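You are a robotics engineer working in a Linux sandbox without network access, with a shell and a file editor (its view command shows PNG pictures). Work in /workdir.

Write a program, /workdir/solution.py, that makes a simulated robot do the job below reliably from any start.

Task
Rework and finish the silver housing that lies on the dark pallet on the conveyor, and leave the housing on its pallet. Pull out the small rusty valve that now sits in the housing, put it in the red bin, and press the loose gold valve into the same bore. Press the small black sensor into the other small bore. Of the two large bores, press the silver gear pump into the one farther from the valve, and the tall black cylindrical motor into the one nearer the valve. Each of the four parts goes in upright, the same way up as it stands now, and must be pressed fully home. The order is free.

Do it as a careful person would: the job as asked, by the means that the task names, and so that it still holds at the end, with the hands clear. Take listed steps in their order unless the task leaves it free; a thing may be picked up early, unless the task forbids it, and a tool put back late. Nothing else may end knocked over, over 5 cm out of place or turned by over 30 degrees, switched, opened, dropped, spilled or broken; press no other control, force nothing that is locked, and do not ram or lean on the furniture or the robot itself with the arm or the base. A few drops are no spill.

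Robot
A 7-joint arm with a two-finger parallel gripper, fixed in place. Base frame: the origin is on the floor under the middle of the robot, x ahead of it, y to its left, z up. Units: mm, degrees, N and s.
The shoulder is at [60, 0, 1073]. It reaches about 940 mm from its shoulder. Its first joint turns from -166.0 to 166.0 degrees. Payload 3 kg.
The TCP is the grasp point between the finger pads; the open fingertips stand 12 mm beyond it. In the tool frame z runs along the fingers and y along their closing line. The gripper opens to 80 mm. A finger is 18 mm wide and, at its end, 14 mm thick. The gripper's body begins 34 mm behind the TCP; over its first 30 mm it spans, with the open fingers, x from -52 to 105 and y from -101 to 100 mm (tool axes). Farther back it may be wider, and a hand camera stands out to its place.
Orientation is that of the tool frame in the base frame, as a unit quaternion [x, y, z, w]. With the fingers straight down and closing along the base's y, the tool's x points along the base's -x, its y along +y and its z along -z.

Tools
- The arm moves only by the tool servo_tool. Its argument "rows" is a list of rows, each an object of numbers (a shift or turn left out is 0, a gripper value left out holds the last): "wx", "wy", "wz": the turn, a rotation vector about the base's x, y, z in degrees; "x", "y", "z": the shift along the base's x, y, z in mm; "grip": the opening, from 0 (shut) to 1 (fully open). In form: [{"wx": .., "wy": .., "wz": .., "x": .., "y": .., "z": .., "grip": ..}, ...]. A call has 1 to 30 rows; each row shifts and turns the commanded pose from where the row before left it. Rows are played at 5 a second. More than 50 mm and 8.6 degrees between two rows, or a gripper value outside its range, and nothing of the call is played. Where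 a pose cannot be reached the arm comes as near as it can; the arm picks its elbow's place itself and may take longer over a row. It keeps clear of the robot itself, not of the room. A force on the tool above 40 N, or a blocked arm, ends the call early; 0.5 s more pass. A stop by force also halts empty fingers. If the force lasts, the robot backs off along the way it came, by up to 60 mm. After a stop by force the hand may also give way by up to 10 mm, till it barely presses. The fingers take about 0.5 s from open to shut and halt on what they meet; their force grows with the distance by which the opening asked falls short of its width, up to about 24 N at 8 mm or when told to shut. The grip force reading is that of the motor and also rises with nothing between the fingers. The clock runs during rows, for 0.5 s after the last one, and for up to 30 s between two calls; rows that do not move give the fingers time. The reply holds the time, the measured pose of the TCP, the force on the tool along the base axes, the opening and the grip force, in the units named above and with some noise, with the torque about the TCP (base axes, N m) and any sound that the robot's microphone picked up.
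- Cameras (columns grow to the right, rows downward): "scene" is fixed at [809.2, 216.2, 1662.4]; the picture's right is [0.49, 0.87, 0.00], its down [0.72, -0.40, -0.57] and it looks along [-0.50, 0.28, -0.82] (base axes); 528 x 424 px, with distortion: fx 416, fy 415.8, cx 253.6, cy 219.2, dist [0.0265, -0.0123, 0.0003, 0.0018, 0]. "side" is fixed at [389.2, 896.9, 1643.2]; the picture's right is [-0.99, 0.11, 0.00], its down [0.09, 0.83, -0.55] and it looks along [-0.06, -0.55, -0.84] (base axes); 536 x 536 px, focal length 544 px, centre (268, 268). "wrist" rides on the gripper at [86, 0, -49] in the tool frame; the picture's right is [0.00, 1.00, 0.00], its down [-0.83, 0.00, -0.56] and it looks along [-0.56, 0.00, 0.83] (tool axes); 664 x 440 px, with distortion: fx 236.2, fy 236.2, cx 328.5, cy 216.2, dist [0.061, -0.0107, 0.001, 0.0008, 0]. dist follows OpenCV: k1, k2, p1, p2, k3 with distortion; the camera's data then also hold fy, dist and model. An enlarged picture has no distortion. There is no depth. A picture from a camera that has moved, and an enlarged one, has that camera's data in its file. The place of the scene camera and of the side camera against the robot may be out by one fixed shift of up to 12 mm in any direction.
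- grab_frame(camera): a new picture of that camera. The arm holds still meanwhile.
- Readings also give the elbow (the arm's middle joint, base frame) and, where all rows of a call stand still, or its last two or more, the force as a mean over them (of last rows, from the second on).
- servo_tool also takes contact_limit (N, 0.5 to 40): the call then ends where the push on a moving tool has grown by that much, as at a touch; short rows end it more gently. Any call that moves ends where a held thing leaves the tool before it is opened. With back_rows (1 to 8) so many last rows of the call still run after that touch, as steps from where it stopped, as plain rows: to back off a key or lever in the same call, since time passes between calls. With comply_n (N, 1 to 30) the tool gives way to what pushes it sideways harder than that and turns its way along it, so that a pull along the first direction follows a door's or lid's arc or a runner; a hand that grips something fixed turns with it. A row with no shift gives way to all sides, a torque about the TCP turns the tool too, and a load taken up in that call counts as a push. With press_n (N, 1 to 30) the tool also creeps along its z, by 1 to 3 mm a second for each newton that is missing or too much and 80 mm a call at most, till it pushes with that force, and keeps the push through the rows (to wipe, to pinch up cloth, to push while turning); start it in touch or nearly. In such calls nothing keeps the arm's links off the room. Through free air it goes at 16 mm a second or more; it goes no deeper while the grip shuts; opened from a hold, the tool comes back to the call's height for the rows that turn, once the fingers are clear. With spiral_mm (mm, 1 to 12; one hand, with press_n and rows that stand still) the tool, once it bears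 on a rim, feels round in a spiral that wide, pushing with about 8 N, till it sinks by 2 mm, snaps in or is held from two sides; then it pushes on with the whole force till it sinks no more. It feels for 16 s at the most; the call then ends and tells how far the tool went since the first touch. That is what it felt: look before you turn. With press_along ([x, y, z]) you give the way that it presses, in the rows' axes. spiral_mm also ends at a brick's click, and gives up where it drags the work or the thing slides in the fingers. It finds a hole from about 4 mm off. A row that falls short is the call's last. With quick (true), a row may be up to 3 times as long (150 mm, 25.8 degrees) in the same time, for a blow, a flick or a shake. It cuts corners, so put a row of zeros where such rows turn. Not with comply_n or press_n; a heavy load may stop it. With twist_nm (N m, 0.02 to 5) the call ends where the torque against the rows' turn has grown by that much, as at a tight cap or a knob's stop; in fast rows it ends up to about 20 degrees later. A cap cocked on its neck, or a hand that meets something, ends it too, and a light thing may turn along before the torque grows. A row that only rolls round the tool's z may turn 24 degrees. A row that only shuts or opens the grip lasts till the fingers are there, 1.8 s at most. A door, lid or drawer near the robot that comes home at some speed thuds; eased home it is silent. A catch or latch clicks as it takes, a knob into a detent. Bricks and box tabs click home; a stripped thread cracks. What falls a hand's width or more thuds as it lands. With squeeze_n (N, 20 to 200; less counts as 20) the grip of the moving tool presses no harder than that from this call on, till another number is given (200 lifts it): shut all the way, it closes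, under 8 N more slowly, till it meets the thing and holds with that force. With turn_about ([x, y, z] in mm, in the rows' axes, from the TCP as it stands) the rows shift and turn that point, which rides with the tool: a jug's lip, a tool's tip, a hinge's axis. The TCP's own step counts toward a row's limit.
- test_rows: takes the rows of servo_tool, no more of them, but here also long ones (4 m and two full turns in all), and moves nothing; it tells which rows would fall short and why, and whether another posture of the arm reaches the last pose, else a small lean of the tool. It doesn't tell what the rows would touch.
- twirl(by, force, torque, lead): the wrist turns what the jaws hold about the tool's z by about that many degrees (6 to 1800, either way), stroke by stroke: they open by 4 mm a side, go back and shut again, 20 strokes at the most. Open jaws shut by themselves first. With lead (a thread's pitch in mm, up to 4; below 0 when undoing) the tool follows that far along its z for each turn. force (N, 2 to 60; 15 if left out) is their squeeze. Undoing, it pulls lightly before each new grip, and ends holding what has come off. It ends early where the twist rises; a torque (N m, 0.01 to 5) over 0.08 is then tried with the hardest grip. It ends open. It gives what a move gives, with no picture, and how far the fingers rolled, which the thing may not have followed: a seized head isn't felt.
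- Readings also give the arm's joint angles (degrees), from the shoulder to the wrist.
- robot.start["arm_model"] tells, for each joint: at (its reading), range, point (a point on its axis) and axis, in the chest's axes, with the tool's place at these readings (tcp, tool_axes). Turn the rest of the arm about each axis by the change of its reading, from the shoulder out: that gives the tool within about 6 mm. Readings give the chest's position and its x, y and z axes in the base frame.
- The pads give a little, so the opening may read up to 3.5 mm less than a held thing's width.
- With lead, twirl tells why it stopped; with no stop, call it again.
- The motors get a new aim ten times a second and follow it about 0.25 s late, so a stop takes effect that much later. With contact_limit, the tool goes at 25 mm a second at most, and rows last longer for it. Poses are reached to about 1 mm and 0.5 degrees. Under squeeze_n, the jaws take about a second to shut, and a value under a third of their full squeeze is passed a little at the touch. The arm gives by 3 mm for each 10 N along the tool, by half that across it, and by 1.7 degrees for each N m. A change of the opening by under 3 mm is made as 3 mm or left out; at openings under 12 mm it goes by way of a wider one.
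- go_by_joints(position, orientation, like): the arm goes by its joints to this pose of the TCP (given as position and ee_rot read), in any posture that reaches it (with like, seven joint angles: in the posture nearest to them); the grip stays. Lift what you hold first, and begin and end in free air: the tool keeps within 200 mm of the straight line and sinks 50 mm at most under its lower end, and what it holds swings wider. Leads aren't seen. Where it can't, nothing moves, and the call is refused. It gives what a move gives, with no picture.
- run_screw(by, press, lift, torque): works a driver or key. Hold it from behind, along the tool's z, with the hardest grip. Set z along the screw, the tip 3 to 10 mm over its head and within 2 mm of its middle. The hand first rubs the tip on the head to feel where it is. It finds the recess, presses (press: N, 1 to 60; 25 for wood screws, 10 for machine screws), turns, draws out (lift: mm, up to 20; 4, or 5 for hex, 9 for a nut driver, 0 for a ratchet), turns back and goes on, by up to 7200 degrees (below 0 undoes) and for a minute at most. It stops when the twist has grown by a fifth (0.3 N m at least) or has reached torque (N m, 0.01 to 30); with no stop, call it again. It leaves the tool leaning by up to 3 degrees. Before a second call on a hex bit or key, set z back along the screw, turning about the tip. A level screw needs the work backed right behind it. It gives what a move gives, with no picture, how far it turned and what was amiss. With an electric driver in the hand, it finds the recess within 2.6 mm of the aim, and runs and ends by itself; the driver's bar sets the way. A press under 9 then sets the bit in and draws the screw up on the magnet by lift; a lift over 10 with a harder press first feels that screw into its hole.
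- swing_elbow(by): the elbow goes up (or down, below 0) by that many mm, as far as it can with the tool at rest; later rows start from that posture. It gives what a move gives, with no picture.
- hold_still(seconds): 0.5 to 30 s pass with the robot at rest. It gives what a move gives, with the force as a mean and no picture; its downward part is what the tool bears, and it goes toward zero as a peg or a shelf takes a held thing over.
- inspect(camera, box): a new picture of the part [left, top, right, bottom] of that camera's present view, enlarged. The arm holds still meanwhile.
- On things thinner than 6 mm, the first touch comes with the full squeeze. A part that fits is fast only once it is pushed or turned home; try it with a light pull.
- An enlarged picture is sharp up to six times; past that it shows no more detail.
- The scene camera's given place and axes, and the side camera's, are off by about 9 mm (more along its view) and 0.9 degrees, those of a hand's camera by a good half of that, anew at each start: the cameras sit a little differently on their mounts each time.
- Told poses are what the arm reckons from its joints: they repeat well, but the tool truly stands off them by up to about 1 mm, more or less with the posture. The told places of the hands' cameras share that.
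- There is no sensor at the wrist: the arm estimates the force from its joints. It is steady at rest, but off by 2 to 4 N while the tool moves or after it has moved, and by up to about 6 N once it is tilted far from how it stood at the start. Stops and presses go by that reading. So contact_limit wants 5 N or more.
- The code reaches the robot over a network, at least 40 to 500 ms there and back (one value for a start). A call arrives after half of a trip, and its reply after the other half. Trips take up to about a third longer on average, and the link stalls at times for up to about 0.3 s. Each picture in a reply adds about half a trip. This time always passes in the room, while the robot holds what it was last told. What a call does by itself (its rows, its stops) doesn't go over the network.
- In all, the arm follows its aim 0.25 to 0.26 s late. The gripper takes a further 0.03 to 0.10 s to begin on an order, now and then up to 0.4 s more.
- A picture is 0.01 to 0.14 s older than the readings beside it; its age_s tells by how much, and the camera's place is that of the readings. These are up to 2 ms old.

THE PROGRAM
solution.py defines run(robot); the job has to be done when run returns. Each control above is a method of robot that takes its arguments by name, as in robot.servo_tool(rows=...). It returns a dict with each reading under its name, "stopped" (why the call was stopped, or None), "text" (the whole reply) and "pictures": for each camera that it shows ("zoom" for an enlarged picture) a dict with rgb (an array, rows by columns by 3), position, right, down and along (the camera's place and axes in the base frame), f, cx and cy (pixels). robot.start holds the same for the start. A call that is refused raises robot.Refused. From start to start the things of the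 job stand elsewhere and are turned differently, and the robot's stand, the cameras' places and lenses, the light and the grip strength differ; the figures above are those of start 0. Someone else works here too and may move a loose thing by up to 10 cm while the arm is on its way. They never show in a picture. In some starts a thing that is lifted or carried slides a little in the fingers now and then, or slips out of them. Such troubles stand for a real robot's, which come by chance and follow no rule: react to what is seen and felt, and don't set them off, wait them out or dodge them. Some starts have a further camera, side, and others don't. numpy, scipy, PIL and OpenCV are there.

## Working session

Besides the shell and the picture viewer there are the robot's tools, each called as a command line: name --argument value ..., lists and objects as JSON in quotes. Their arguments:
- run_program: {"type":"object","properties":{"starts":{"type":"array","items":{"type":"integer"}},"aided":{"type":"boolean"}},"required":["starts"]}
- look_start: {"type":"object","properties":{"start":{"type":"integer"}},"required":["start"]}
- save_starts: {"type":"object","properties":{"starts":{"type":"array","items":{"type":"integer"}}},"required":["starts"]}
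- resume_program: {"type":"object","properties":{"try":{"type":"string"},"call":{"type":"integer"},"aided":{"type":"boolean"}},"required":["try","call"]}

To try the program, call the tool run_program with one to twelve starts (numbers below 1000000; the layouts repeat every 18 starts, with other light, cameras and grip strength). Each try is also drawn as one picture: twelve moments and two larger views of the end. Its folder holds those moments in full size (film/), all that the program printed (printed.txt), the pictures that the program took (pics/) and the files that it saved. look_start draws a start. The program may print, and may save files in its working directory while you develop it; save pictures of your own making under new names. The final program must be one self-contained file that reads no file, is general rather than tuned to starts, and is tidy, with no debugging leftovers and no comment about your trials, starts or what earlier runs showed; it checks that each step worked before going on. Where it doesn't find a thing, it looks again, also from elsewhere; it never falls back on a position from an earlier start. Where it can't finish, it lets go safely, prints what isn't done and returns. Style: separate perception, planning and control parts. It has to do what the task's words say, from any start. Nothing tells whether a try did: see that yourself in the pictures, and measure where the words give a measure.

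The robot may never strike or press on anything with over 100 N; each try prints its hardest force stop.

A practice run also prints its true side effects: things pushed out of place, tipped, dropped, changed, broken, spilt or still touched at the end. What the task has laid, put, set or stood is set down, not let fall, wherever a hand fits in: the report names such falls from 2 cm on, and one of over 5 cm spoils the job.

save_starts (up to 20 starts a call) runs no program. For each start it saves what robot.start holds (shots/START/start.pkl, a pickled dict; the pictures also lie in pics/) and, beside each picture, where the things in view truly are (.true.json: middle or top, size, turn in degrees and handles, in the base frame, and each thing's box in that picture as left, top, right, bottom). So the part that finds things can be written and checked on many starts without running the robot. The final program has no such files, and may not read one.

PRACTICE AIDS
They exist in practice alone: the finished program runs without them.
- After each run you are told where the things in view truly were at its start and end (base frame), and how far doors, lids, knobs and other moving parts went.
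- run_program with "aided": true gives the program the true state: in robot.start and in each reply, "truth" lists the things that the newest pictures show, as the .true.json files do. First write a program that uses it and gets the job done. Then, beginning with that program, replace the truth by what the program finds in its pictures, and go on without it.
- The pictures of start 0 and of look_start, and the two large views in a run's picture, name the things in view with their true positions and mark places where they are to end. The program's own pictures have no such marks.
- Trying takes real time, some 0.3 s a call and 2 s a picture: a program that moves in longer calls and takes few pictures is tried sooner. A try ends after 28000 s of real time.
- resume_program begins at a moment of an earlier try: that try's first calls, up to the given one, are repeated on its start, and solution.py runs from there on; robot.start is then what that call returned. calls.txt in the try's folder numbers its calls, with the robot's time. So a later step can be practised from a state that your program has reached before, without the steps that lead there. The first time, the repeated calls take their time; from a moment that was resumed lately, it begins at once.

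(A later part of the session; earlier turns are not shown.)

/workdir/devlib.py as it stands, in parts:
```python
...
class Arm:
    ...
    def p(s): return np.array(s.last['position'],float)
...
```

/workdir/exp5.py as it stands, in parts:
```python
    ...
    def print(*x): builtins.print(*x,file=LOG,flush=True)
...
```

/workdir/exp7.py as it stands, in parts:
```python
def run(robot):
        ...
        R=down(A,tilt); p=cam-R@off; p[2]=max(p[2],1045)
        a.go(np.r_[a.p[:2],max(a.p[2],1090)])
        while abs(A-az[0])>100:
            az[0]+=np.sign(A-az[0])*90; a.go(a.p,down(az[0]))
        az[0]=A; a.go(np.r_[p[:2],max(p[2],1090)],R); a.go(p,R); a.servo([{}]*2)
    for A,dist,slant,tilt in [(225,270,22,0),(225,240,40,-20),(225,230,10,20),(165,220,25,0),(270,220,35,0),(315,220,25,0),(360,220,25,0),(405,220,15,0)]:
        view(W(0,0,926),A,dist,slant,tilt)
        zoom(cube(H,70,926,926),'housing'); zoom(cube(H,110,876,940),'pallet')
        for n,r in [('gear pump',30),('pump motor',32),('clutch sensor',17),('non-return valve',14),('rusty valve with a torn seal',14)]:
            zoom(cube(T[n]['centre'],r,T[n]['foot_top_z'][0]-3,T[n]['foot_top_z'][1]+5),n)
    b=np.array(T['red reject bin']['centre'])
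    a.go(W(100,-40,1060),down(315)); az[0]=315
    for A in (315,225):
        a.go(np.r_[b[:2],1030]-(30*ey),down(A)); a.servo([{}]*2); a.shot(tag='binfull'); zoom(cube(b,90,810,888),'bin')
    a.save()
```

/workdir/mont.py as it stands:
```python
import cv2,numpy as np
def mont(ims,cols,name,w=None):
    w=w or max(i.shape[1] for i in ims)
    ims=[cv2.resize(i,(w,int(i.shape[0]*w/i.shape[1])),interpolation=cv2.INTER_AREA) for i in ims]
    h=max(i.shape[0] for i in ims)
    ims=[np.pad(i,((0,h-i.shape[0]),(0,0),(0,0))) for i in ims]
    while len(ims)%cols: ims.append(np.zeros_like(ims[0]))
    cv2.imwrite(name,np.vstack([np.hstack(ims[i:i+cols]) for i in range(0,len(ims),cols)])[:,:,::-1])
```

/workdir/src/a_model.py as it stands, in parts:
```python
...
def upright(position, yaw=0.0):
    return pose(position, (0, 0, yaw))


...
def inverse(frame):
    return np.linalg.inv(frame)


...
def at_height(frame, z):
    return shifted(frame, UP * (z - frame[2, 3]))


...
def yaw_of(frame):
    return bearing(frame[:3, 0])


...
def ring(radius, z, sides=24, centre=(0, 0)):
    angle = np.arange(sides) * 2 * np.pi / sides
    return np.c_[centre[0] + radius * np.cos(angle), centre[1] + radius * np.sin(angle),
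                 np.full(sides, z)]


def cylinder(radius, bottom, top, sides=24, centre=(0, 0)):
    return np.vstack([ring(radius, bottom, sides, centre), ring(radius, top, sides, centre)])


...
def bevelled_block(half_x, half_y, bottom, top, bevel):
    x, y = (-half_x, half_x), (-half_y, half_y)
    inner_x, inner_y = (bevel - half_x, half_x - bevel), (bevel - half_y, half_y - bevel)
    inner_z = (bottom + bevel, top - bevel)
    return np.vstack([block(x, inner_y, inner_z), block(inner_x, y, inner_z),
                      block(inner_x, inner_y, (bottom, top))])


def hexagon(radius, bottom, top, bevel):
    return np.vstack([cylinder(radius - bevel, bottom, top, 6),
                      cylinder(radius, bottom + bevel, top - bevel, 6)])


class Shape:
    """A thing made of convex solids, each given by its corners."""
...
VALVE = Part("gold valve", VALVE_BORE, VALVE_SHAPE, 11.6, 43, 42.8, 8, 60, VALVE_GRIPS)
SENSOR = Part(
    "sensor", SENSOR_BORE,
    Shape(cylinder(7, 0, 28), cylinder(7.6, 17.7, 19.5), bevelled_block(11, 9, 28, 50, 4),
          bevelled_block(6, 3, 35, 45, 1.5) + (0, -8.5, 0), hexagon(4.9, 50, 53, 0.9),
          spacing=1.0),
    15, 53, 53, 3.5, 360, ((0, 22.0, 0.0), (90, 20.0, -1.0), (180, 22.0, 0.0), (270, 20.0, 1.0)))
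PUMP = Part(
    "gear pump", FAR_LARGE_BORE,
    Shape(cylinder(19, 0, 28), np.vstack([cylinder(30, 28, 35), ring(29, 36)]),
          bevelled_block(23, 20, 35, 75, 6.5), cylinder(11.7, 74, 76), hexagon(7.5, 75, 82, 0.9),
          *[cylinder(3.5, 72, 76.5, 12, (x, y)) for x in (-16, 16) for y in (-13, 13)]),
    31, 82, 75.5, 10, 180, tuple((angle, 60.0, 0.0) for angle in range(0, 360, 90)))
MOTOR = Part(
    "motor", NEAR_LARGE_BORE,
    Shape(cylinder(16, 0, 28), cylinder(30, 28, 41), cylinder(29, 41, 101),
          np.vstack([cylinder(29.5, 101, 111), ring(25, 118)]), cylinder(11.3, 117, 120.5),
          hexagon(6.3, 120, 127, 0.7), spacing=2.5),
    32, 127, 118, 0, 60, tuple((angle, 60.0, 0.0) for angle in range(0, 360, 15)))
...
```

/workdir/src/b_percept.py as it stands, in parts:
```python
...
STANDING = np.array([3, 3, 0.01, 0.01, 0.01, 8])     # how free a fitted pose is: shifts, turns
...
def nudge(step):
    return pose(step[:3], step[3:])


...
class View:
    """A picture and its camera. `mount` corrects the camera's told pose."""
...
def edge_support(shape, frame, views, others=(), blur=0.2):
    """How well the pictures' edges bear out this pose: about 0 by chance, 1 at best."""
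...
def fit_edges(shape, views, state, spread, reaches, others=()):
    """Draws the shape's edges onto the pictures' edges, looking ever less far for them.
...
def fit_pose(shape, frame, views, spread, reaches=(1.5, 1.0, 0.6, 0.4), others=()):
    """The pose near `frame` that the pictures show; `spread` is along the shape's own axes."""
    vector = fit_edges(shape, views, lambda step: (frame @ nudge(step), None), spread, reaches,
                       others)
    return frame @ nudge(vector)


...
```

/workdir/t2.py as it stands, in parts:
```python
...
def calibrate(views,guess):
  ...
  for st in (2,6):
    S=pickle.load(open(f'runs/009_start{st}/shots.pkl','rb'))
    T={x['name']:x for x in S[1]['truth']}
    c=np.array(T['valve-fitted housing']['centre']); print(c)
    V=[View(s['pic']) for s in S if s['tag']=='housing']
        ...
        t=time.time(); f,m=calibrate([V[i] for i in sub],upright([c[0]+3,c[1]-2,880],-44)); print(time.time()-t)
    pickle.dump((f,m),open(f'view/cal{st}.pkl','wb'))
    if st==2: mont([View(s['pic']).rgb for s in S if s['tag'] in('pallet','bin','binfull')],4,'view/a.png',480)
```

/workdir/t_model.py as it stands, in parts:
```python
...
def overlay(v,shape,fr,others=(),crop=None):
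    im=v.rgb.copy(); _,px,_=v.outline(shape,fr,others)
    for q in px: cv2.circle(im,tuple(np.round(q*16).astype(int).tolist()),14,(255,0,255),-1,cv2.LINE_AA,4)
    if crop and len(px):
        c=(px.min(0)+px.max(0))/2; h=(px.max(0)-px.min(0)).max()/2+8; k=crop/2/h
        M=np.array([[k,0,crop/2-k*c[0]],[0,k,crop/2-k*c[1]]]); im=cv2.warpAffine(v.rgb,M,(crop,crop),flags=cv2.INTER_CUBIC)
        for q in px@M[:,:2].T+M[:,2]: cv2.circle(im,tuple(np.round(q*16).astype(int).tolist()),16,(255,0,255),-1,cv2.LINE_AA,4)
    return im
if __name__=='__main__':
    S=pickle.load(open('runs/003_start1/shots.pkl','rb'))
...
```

View /workdir/view/a.png

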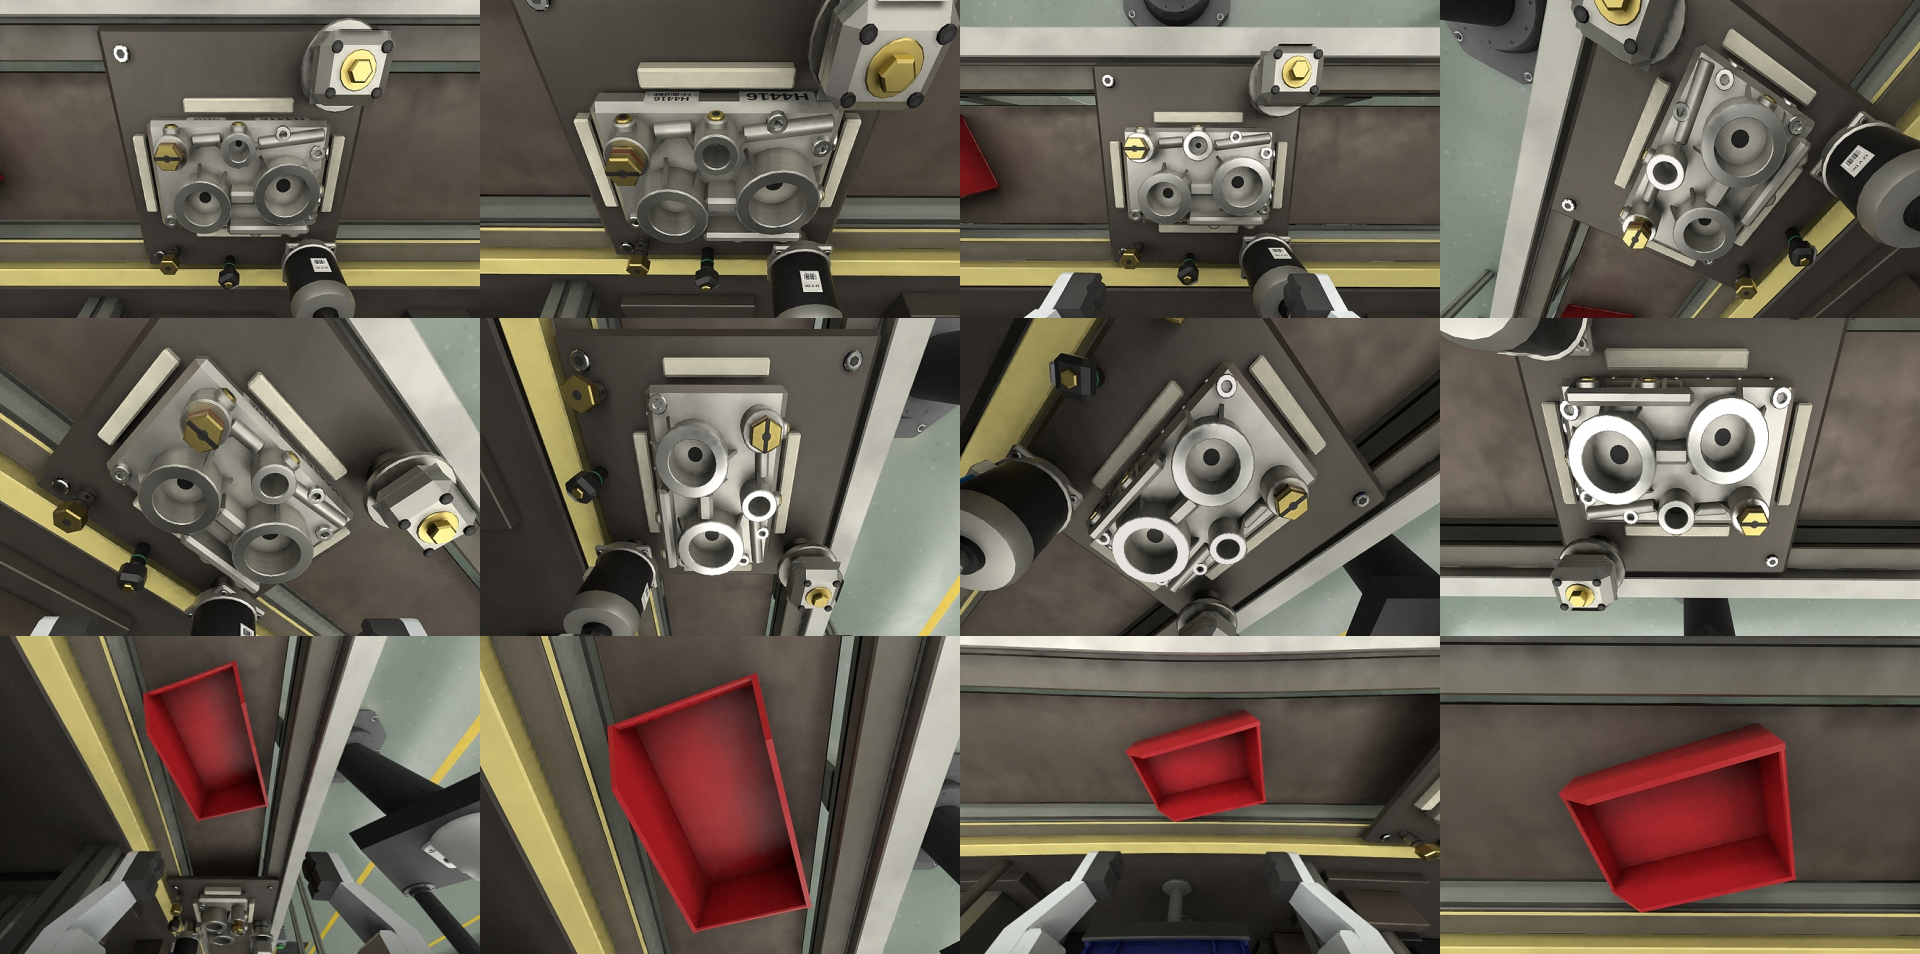

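```bash
cd /workdir && cat > t3.py <<'E'
from t_model import *
def data(st,tag):
    S=pickle.load(open(f'runs/009_start{st}/shots.pkl','rb')); f,m=pickle.load(open(f'view/cal{st}.pkl','rb'))
    T={x['name']:x for x in S[1]['truth']}; t=[x for n,x in T.items() if n.startswith(tag)][0]
    return [View(s['pic'],m) for s in S if s['tag'].startswith(tag)], upright([*t['centre'][:2],f[2,3]],t['yaw'])
if __name__=='__main__':
    part,tag={'s':(SENSOR,'clutch'),'m':(MOTOR,'pump motor'),'p':(PUMP,'gear'),'v':(VALVE,'non')}[sys.argv[1]]
    ims=[]
    for st,idx in ((2,[0,3,5,7]),(6,[0,1,5,7])):
        V,fr=data(st,tag); f0=fr
        fr=fit_pose(part.shape,fr,V,STANDING); print((inverse(f0)@fr)[:3,3],yaw_of(fr)-yaw_of(f0),[round(edge_support(part.shape,fr,[v]),2) for v in V])
        for i in idx:
            v=V[min(i,len(V)-1)]; v.tones; v.rgb=(255*(v.rgb/255)**.6).astype(np.uint8); ims.append(overlay(v,part.shape,fr,crop=480))
    mont(ims,4,'view/a.png')
E
python t3.py s
```

```text
[ 0.69  0.57 -0.  ] 0.015054208353291187 [np.float64(0.48), np.float64(0.4), np.float64(0.43), np.float64(0.35), np.float64(0.48), np.float64(0.53), np.float64(0.41)]
[ 0.44  0.38 -0.  ] -0.6428875661263476 [np.float64(0.46), np.float64(0.52), np.float64(0.6), np.float64(0.57), np.float64(0.49), np.float64(0.36), np.float64(0.34)]
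```

View /workdir/view/a.png

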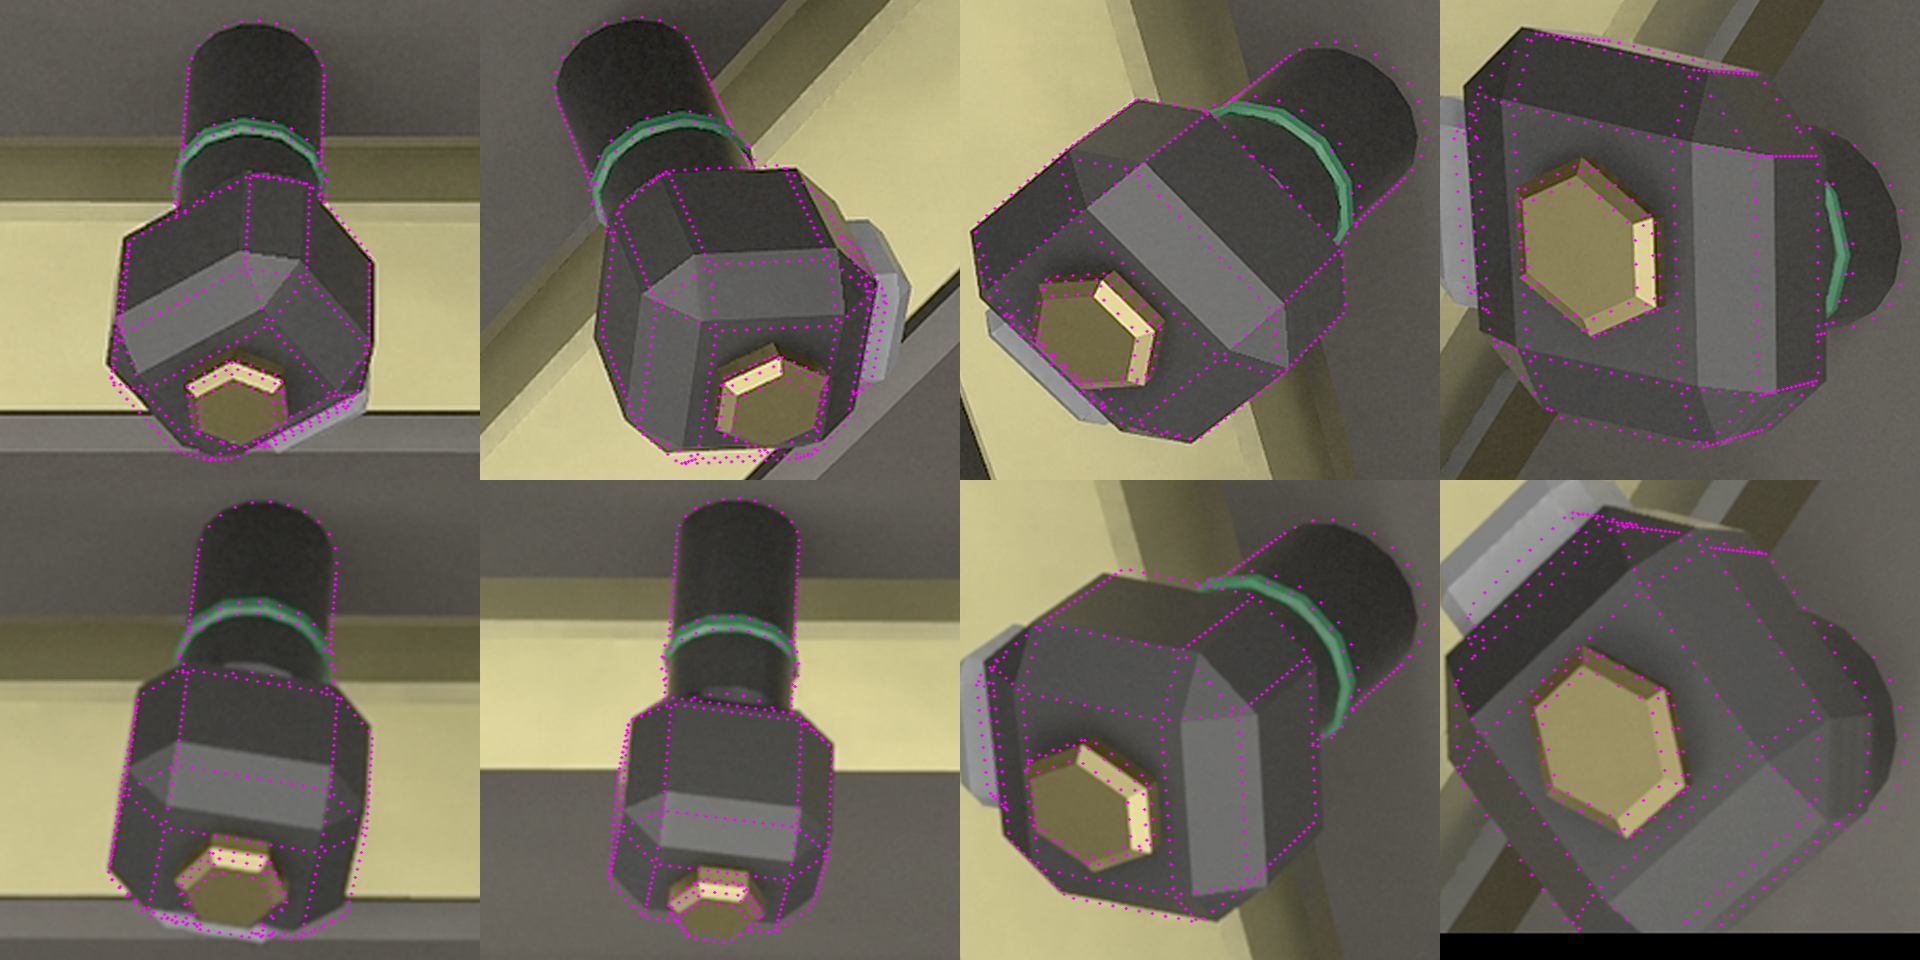

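```bash
cd /workdir && cat > t4.py <<'E'
from t3 import *
def sensor(p): return Shape(cylinder(p['rs'], 0, 28), cylinder(p['rr'], p['z1'], p['z2']), bevelled_block(p['hx'], p['hy'], p['b0'], p['b1'], p['bv']),
          bevelled_block(p['cx'], 4, p['c0'], p['c1'], p['cb']) + (0, 4-p['cy'], 0), hexagon(p['hr'], p['h0'], p['h1'], p['hb']), spacing=1.0)
PS=dict(rs=7,rr=7.5,z1=18,z2=19.5,hx=11,hy=9,b0=28,b1=49,bv=4,cx=6,c0=35,c1=45,cb=1.2,cy=14,hr=4.9,h0=49,h1=52.5,hb=.9)
def motor(p): return Shape(cylinder(16, 0, 28), cylinder(p['rf'], 28, p['zf']), cylinder(p['rb'], p['zf'], p['zb']),
          np.vstack([cylinder(p['rc'], p['zb'], p['zc']), ring(p['rt'], p['zt'])]), cylinder(p['ro'], p['zt']-1, p['zo']),
          hexagon(p['hr'], p['zo']-.5, p['h1'], 0.7), spacing=2.5)
PM=dict(rf=30,zf=41,rb=29,zb=99,rc=29.3,zc=108,rt=25,zt=114,ro=11,zo=118,hr=6,h1=125)
def pump(p): return Shape(cylinder(19, 0, 28), np.vstack([cylinder(p['rf'], 28, p['zf']), ring(p['rf']-1, p['zf']+1)])*(1,p['ey']/30,1),
          bevelled_block(p['hx'], p['hy'], p['b0'], p['b1'], p['bv']), cylinder(p['rg'], 73, p['zg']), hexagon(p['hr'], 75, p['h1'], 0.9),
          *[cylinder(p['rs'], 70, p['zs'], 12, (x, y)) for x in (-p['sx'], p['sx']) for y in (-p['sy'], p['sy'])])
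PP=dict(rf=30,zf=35,ey=28.5,hx=23,hy=20,b0=35,b1=75,bv=6.5,rg=11.7,zg=76,hr=7.5,h1=82,rs=3.5,zs=76.5,sx=16,sy=13)
if __name__=='__main__':
    make,P,tag={'s':(sensor,PS,'clutch'),'m':(motor,PM,'pump motor'),'p':(pump,PP,'gear')}[sys.argv[1]]
    D=[list(data(st,tag)) for st in (2,6)]
    def score(P,blur):
        s=make(P); return np.mean([edge_support(s,f,V,blur=blur) for V,f in D])
    for step,blur in ((1,.7),(1,.5),(.5,.4),(.5,.3),(.25,.2),(.15,.2)):
        s=make(P)
        for d in D: d[1]=fit_pose(s,d[1],d[0],STANDING)
        best=score(P,blur)
        for k in P:
            for sg in (1,-1):
                moved=False
                while True:
                    Q=dict(P); Q[k]+=sg*step
                    try: sc=score(Q,blur)
                    except Exception: break
                    if sc>best+1e-3: P,best,moved=Q,sc,True
                    else: break
                if moved: break
        print(round(best,3),{k:round(v,2) for k,v in P.items()},flush=True)
    ims=[]; s=make(P)
    for (V,f),idx in zip(D,([0,3,5,7],[0,1,5,7])):
        for i in idx:
            v=V[min(i,len(V)-1)]; v.rgb=(255*(v.rgb/255)**.6).astype(np.uint8); ims.append(overlay(v,s,f,crop=480))
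    mont(ims,4,f'view/{sys.argv[1]}.png')
E
export OMP_NUM_THREADS=1 OPENBLAS_NUM_THREADS=1; (time python t4.py s > s.txt 2>&1) & python t4.py m > m.txt 2>&1; wait; python t4.py p > p.txt 2>&1; tail -n 3 s.txt m.txt p.txt
```

```text
==> s.txt <==
0.694 {'rs': 6.5, 'rr': 7.5, 'z1': 18, 'z2': 18.5, 'hx': 11, 'hy': 10, 'b0': 29, 'b1': 48.5, 'bv': 4, 'cx': 6, 'c0': 35, 'c1': 43.5, 'cb': 1.2, 'cy': 14, 'hr': 4.9, 'h0': 50, 'h1': 52.5, 'hb': 1.9}
0.703 {'rs': 6.75, 'rr': 7.5, 'z1': 18, 'z2': 18.5, 'hx': 11, 'hy': 10, 'b0': 28.5, 'b1': 48.5, 'bv': 4, 'cx': 6, 'c0': 35, 'c1': 43.25, 'cb': 1.2, 'cy': 14, 'hr': 4.9, 'h0': 50, 'h1': 52.5, 'hb': 1.9}
0.71 {'rs': 6.75, 'rr': 7.5, 'z1': 18, 'z2': 18.5, 'hx': 11, 'hy': 10, 'b0': 28.5, 'b1': 48.5, 'bv': 4, 'cx': 6, 'c0': 35, 'c1': 43.25, 'cb': 1.35, 'cy': 14, 'hr': 4.9, 'h0': 49.85, 'h1': 52.5, 'hb': 1.9}

==> m.txt <==
0.735 {'rf': 31, 'zf': 39.5, 'rb': 29, 'zb': 97, 'rc': 29.3, 'zc': 107, 'rt': 26.5, 'zt': 113, 'ro': 11, 'zo': 118.5, 'hr': 7.5, 'h1': 126}
0.721 {'rf': 31, 'zf': 39.75, 'rb': 29, 'zb': 97, 'rc': 29.3, 'zc': 107, 'rt': 26.5, 'zt': 113, 'ro': 11, 'zo': 118.5, 'hr': 7.5, 'h1': 126}
0.72 {'rf': 31, 'zf': 39.75, 'rb': 29, 'zb': 97, 'rc': 29.3, 'zc': 107, 'rt': 26.5, 'zt': 113, 'ro': 11, 'zo': 118.5, 'hr': 7.5, 'h1': 126}

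==> p.txt <==
0.559 {'rf': 31, 'zf': 35, 'ey': 29.5, 'hx': 24.5, 'hy': 21, 'b0': 37, 'b1': 73, 'bv': 7.0, 'rg': 11.7, 'zg': 74.5, 'hr': 7.5, 'h1': 81.5, 'rs': 3.5, 'zs': 74.0, 'sx': 16, 'sy': 13}
0.555 {'rf': 31, 'zf': 35.25, 'ey': 29.75, 'hx': 24.5, 'hy': 21, 'b0': 36.75, 'b1': 72.25, 'bv': 7.0, 'rg': 11.95, 'zg': 74.0, 'hr': 7.5, 'h1': 81.5, 'rs': 3.5, 'zs': 74.25, 'sx': 16, 'sy': 13}
0.556 {'rf': 31, 'zf': 35.25, 'ey': 29.75, 'hx': 24.5, 'hy': 21, 'b0': 36.75, 'b1': 72.25, 'bv': 7.0, 'rg': 11.95, 'zg': 74.0, 'hr': 7.5, 'h1': 81.35, 'rs': 3.5, 'zs': 74.25, 'sx': 16, 'sy': 13}
real	0m7.383s
user	0m7.085s
sys	0m0.280s
```

View /workdir/view/m.png

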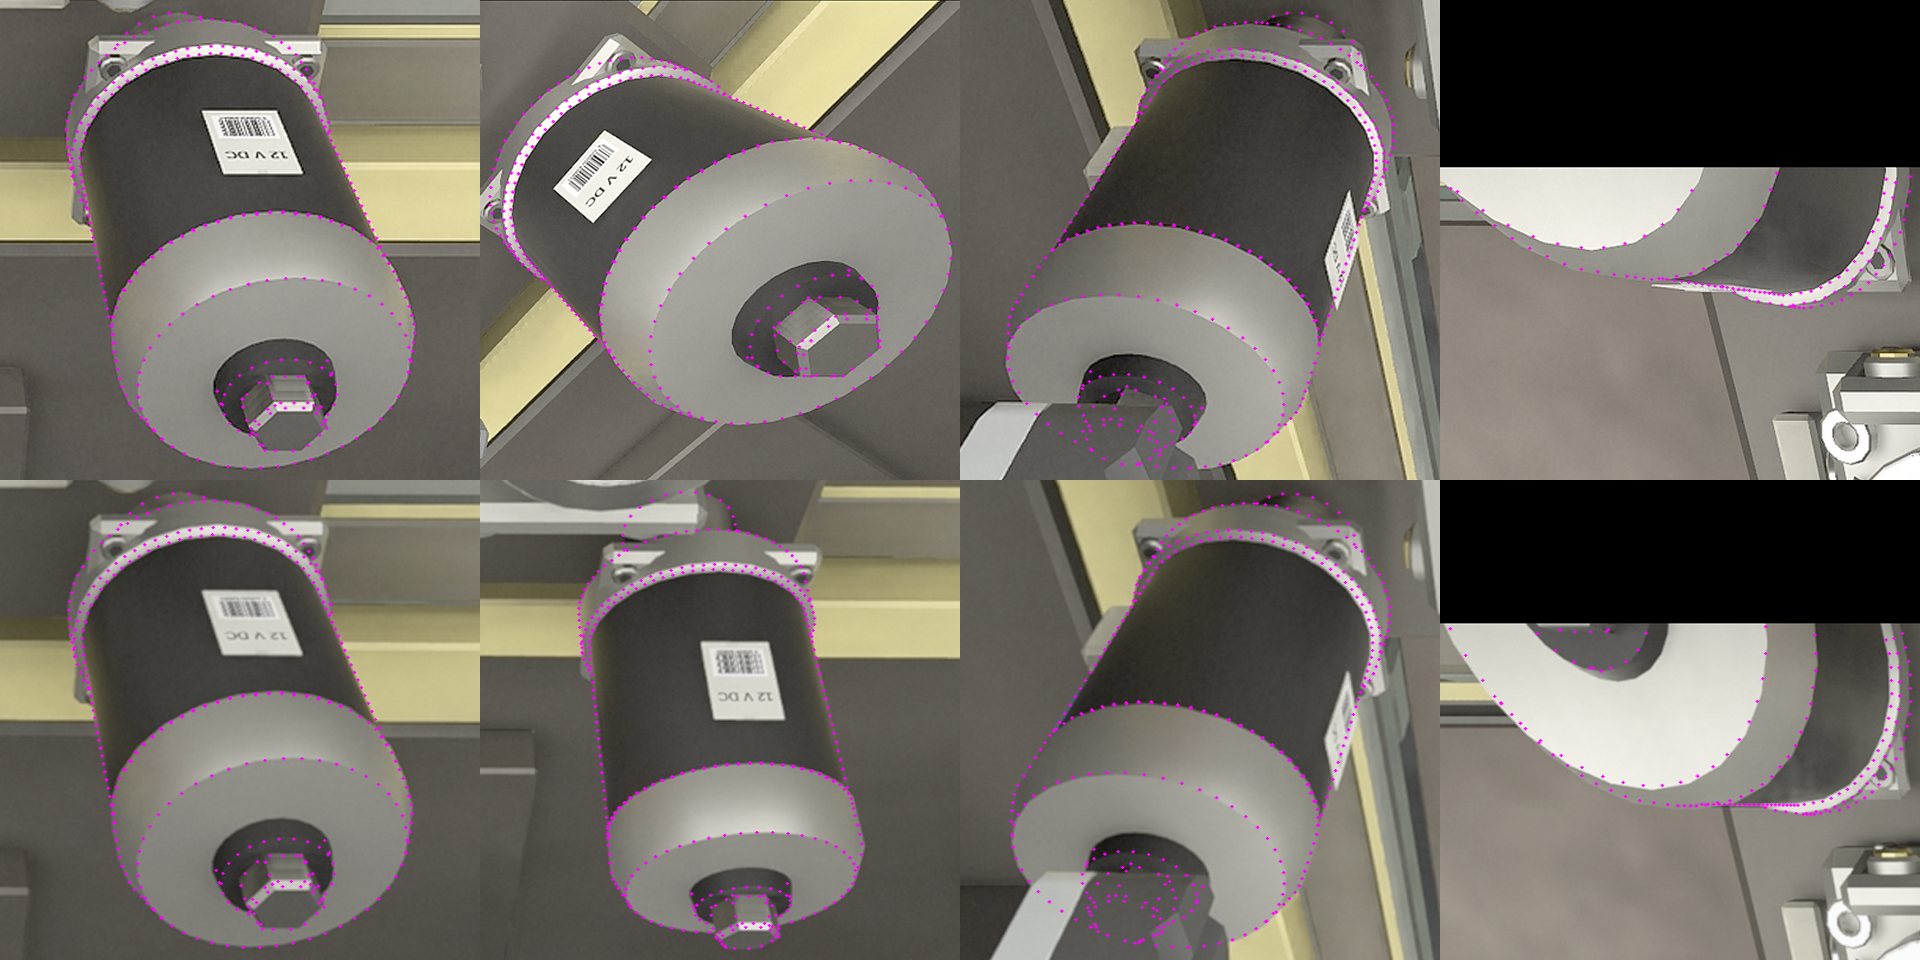

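```bash
cd /workdir && python - <<'E'
import cv2,numpy as np
a=cv2.imread('view/p.png'); b=cv2.imread('view/s.png')
cv2.imwrite('view/a.png',np.vstack([a,b[:480]]))
E
```

```text
(no output)
```

View /workdir/view/a.png

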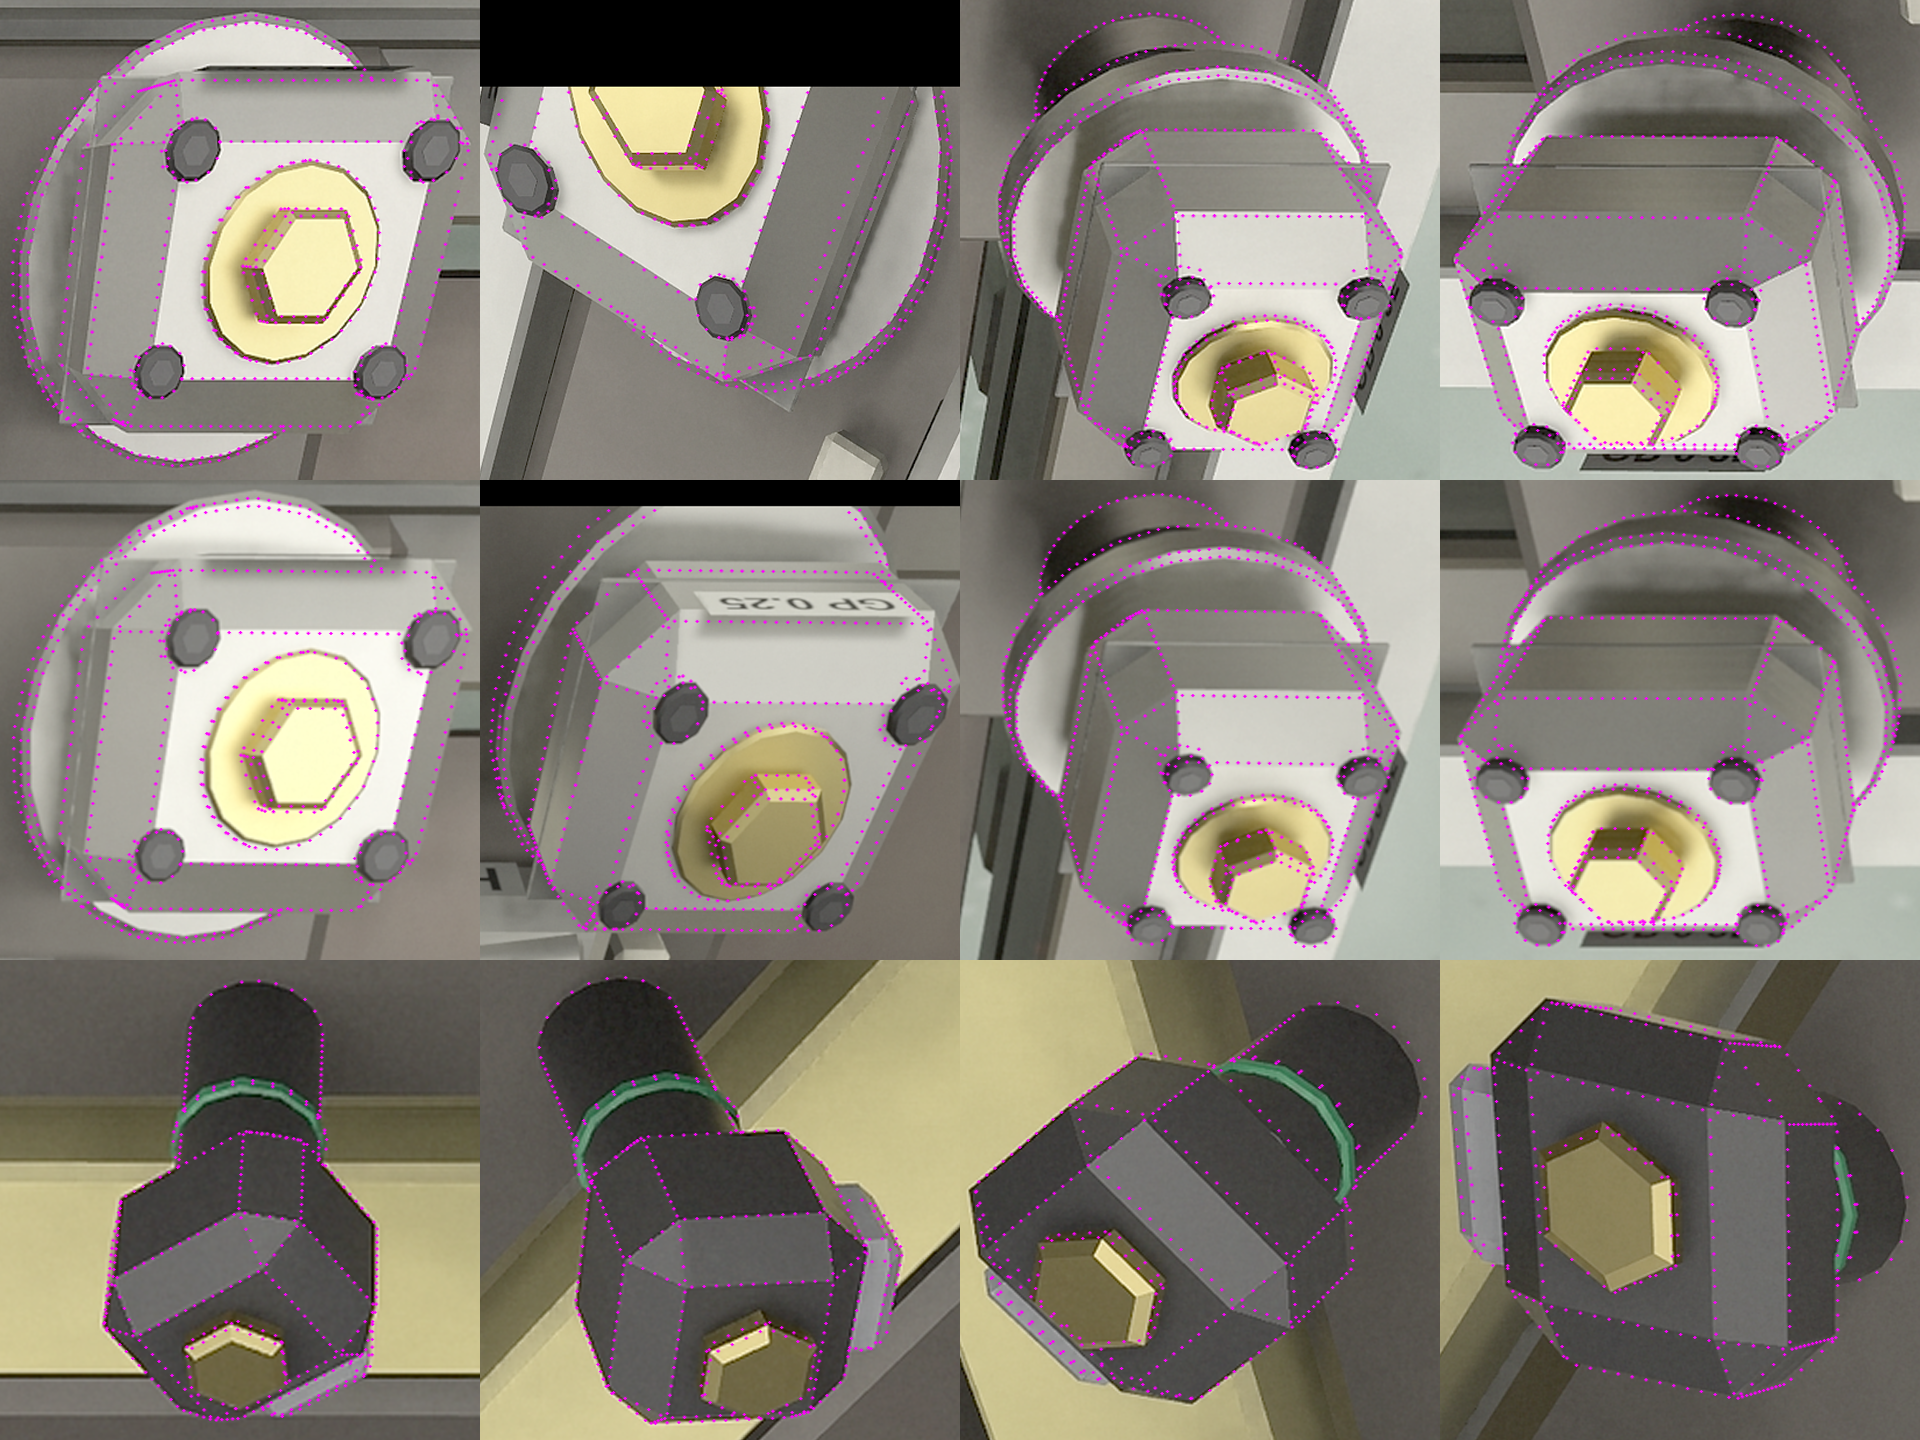

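```bash
cd /workdir && export OMP_NUM_THREADS=1 OPENBLAS_NUM_THREADS=1; sed -i 's/^MOUNT_ERROR = .*/MOUNT_ERROR = np.array([5, 5, 12, 0.7, 0.7, 0.7])/' src/b_percept.py && cat > t5.py <<'E'
from t2 import *
import io,contextlib
for st in (2,6):
    S=pickle.load(open(f'runs/009_start{st}/shots.pkl','rb'))
    T={x['name']:x for x in S[1]['truth']}
    c=np.array(T['valve-fitted housing']['centre']); print(c)
    for k in (.97,.98,.99,1,1.01,1.02):
        V=[]
        for s in S:
            if s['tag']=='housing':
                v=View(s['pic']); v.focal=v.focal*k; V.append(v)
        with contextlib.redirect_stdout(io.StringIO()): f,m=calibrate(V,upright([c[0]+3,c[1]-2,880],-44))
        print(k,f[:3,3],m[:3,3],Rotation.from_matrix(m[:3,:3]).as_rotvec(degrees=True),edge_support(HOUSING,f,V).round(3))
        if k==1:
            for v in V: print('    ',(inverse(f)@fit_pose(HOUSING,f,[v],np.array([3,3,3,.01,.01,2])))[:3,3])
            pickle.dump((f,m),open(f'view/cal{st}.pkl','wb'))
E
python t5.py
```

```text
[396. 537. 901.]
0.97 [395.92 537.01 876.72] [ 3.04 -0.15  7.58] [ 0.06 -0.26 -0.32] 0.767
0.98 [395.95 537.03 876.78] [2.98 0.01 5.47] [ 0.09 -0.25 -0.3 ] 0.773
0.99 [395.97 537.05 876.84] [3.01 0.21 3.39] [ 0.12 -0.26 -0.28] 0.776
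1 [395.99 537.07 876.91] [3.   0.28 1.17] [ 0.13 -0.26 -0.27] 0.775
     [ 0.05  0.44 -0.49]
     [-0.12  0.44 -0.68]
     [ 0.19 -0.16  0.52]
     [-0.22 -0.09  0.55]
     [-0.38  0.2  -0.56]
     [-0.17  0.36  0.06]
     [0.21 0.16 0.11]
     [ 0.03 -0.05  0.21]
1.01 [395.99 537.09 876.91] [ 3.02  0.2  -0.99] [ 0.1  -0.26 -0.31] 0.772
1.02 [396.01 537.08 876.88] [ 3.09  0.32 -3.19] [ 0.13 -0.27 -0.29] 0.772
[290. 573. 901.]
0.97 [289.57 573.33 878.28] [ 2.58 -1.58 -8.07] [ 0.14 -0.2  -0.34] 0.75
0.98 [289.59 573.34 878.24] [  2.54  -1.19 -10.33] [ 0.23 -0.2  -0.3 ] 0.756
0.99 [289.59 573.36 878.22] [  2.29  -0.71 -12.6 ] [ 0.34 -0.14 -0.31] 0.759
1 [289.63 573.35 878.14] [  2.62  -0.41 -14.73] [ 0.42 -0.22 -0.26] 0.762
     [ 0.01  0.03 -0.07]
     [-0.25 -0.09  0.12]
     [ 0.28 -0.01  0.84]
     [-0.32 -0.06  1.1 ]
     [-0.2   0.3  -0.43]
     [-0.3  -0.16 -0.43]
     [ 0.03 -0.01 -0.36]
     [-0.17 -0.14 -0.29]
1.01 [289.64 573.31 877.9 ] [  2.85   0.15 -16.54] [ 0.58 -0.26 -0.27] 0.76
1.02 [288.82 573.28 879.69] [ -1.55   4.98 -13.68] [ 1.54  1.08 -1.73] 0.459
```

```bash
cd /workdir && export OMP_NUM_THREADS=1 OPENBLAS_NUM_THREADS=1; cat > t5.py <<'E'
from t2 import *
for st in (2,6):
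    S=pickle.load(open(f'runs/009_start{st}/shots.pkl','rb'))
    f,m=pickle.load(open(f'view/cal{st}.pkl','rb'))
    V=[View(s['pic']) for s in S if s['tag']=='housing']
    dz=876-f[2,3]; f=at_height(f,876)
    x=np.r_[np.zeros(6),m[:3,3]-dz*np.array([0,.56,-.83]),Rotation.from_matrix(m[:3,:3]).as_rotvec(degrees=True)]
    state=lambda x:(f@nudge(x[:6]),nudge(x[6:]))
    x=x+fit_edges(HOUSING,V,lambda d:state(x+d),np.r_[30,30,.001,.01,.01,5,MOUNT_ERROR],(1.2,.8,.5,.4))
    f,m=state(x); print(f[:3,3],x[6:],edge_support(HOUSING,f,V))
    pickle.dump((f,m),open(f'view/cal{st}.pkl','wb'))
E
python t5.py
python - <<'E'
import re
s=open('/workdir/t4.py').read()
s=s.replace("cylinder(p['ro'], p['zt']-1, p['zo'])","cylinder(p['ro'], p['zt'], p['zo'])").replace("p['zo']-.5","p['zo']")
s=s.replace("rf=30,zf=41,rb=29,zb=99,rc=29.3,zc=108,rt=25,zt=114,ro=11,zo=118,hr=6,h1=125","rf=30.5,zf=40,rb=29,zb=97,rc=29.3,zc=107,rt=26.5,zt=113,ro=11,zo=118.5,hr=7,h1=126")
s=s.replace("rs=7,rr=7.5,z1=18,z2=19.5,hx=11,hy=9,b0=28,b1=49,bv=4,cx=6,c0=35,c1=45,cb=1.2,cy=14,hr=4.9,h0=49,h1=52.5,hb=.9","rs=6.9,rr=7.5,z1=17.5,z2=19.3,hx=11,hy=10,b0=28.5,b1=48.5,bv=4,cx=6,c0=35,c1=43.5,cb=1.2,cy=14,hr=4.9,h0=48.5,h1=52.5,hb=.9")
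s=s.replace("rf=30,zf=35,ey=28.5,hx=23,hy=20,b0=35,b1=75,bv=6.5,rg=11.7,zg=76,hr=7.5,h1=82,rs=3.5,zs=76.5,sx=16,sy=13","rf=30,zf=35,ey=30,hx=24,hy=21,b0=36,b1=72.5,bv=7,rg=11.7,zg=74,hr=7.5,h1=81.5,rs=3.5,zs=74.3,sx=16,sy=13")
s=s.replace("cylinder(p['rg'], 73, p['zg']), hexagon(p['hr'], 75, p['h1'], 0.9)","cylinder(p['rg'], p['b1'], p['zg']), hexagon(p['hr'], p['zg'], p['h1'], 0.9)").replace("cylinder(p['rs'], 70,","cylinder(p['rs'], 71,")
s=s.replace("((1,.7),(1,.5),(.5,.4),(.5,.3),(.25,.2),(.15,.2))","((.5,.4),(.5,.3),(.25,.2),(.25,.2),(.15,.2))")
open('/workdir/t4.py','w').write(s)
E
(python t4.py s > s.txt 2>&1) & python t4.py m > m.txt 2>&1; wait; python t4.py p > p.txt 2>&1; tail -qn 1 s.txt m.txt p.txt
```

```text
[396.02 537.07 876.  ] [ 3.05  0.03  1.89  0.19 -0.28 -0.24] 0.7753935826328847
[289.36 573.21 876.  ] [  3.01  -0.94 -13.13   0.5   -0.28  -0.3 ] 0.7264562516169506
0.663 {'rs': 6.65, 'rr': 7.0, 'z1': 17.5, 'z2': 19.3, 'hx': 11, 'hy': 10, 'b0': 28.75, 'b1': 48.75, 'bv': 4, 'cx': 6, 'c0': 35, 'c1': 43.5, 'cb': 1.2, 'cy': 14, 'hr': 4.9, 'h0': 48.75, 'h1': 52.5, 'hb': 0.9}
0.693 {'rf': 30.75, 'zf': 39.65, 'rb': 28.75, 'zb': 97.5, 'rc': 29.3, 'zc': 107, 'rt': 26.5, 'zt': 113.4, 'ro': 11, 'zo': 118.5, 'hr': 7.5, 'h1': 126.25}
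0.539 {'rf': 30.5, 'zf': 35, 'ey': 30.25, 'hx': 24.75, 'hy': 21, 'b0': 37.25, 'b1': 72.25, 'bv': 7.15, 'rg': 11.7, 'zg': 75.0, 'hr': 7.5, 'h1': 81.5, 'rs': 3.65, 'zs': 74.55, 'sx': 16, 'sy': 13}
```

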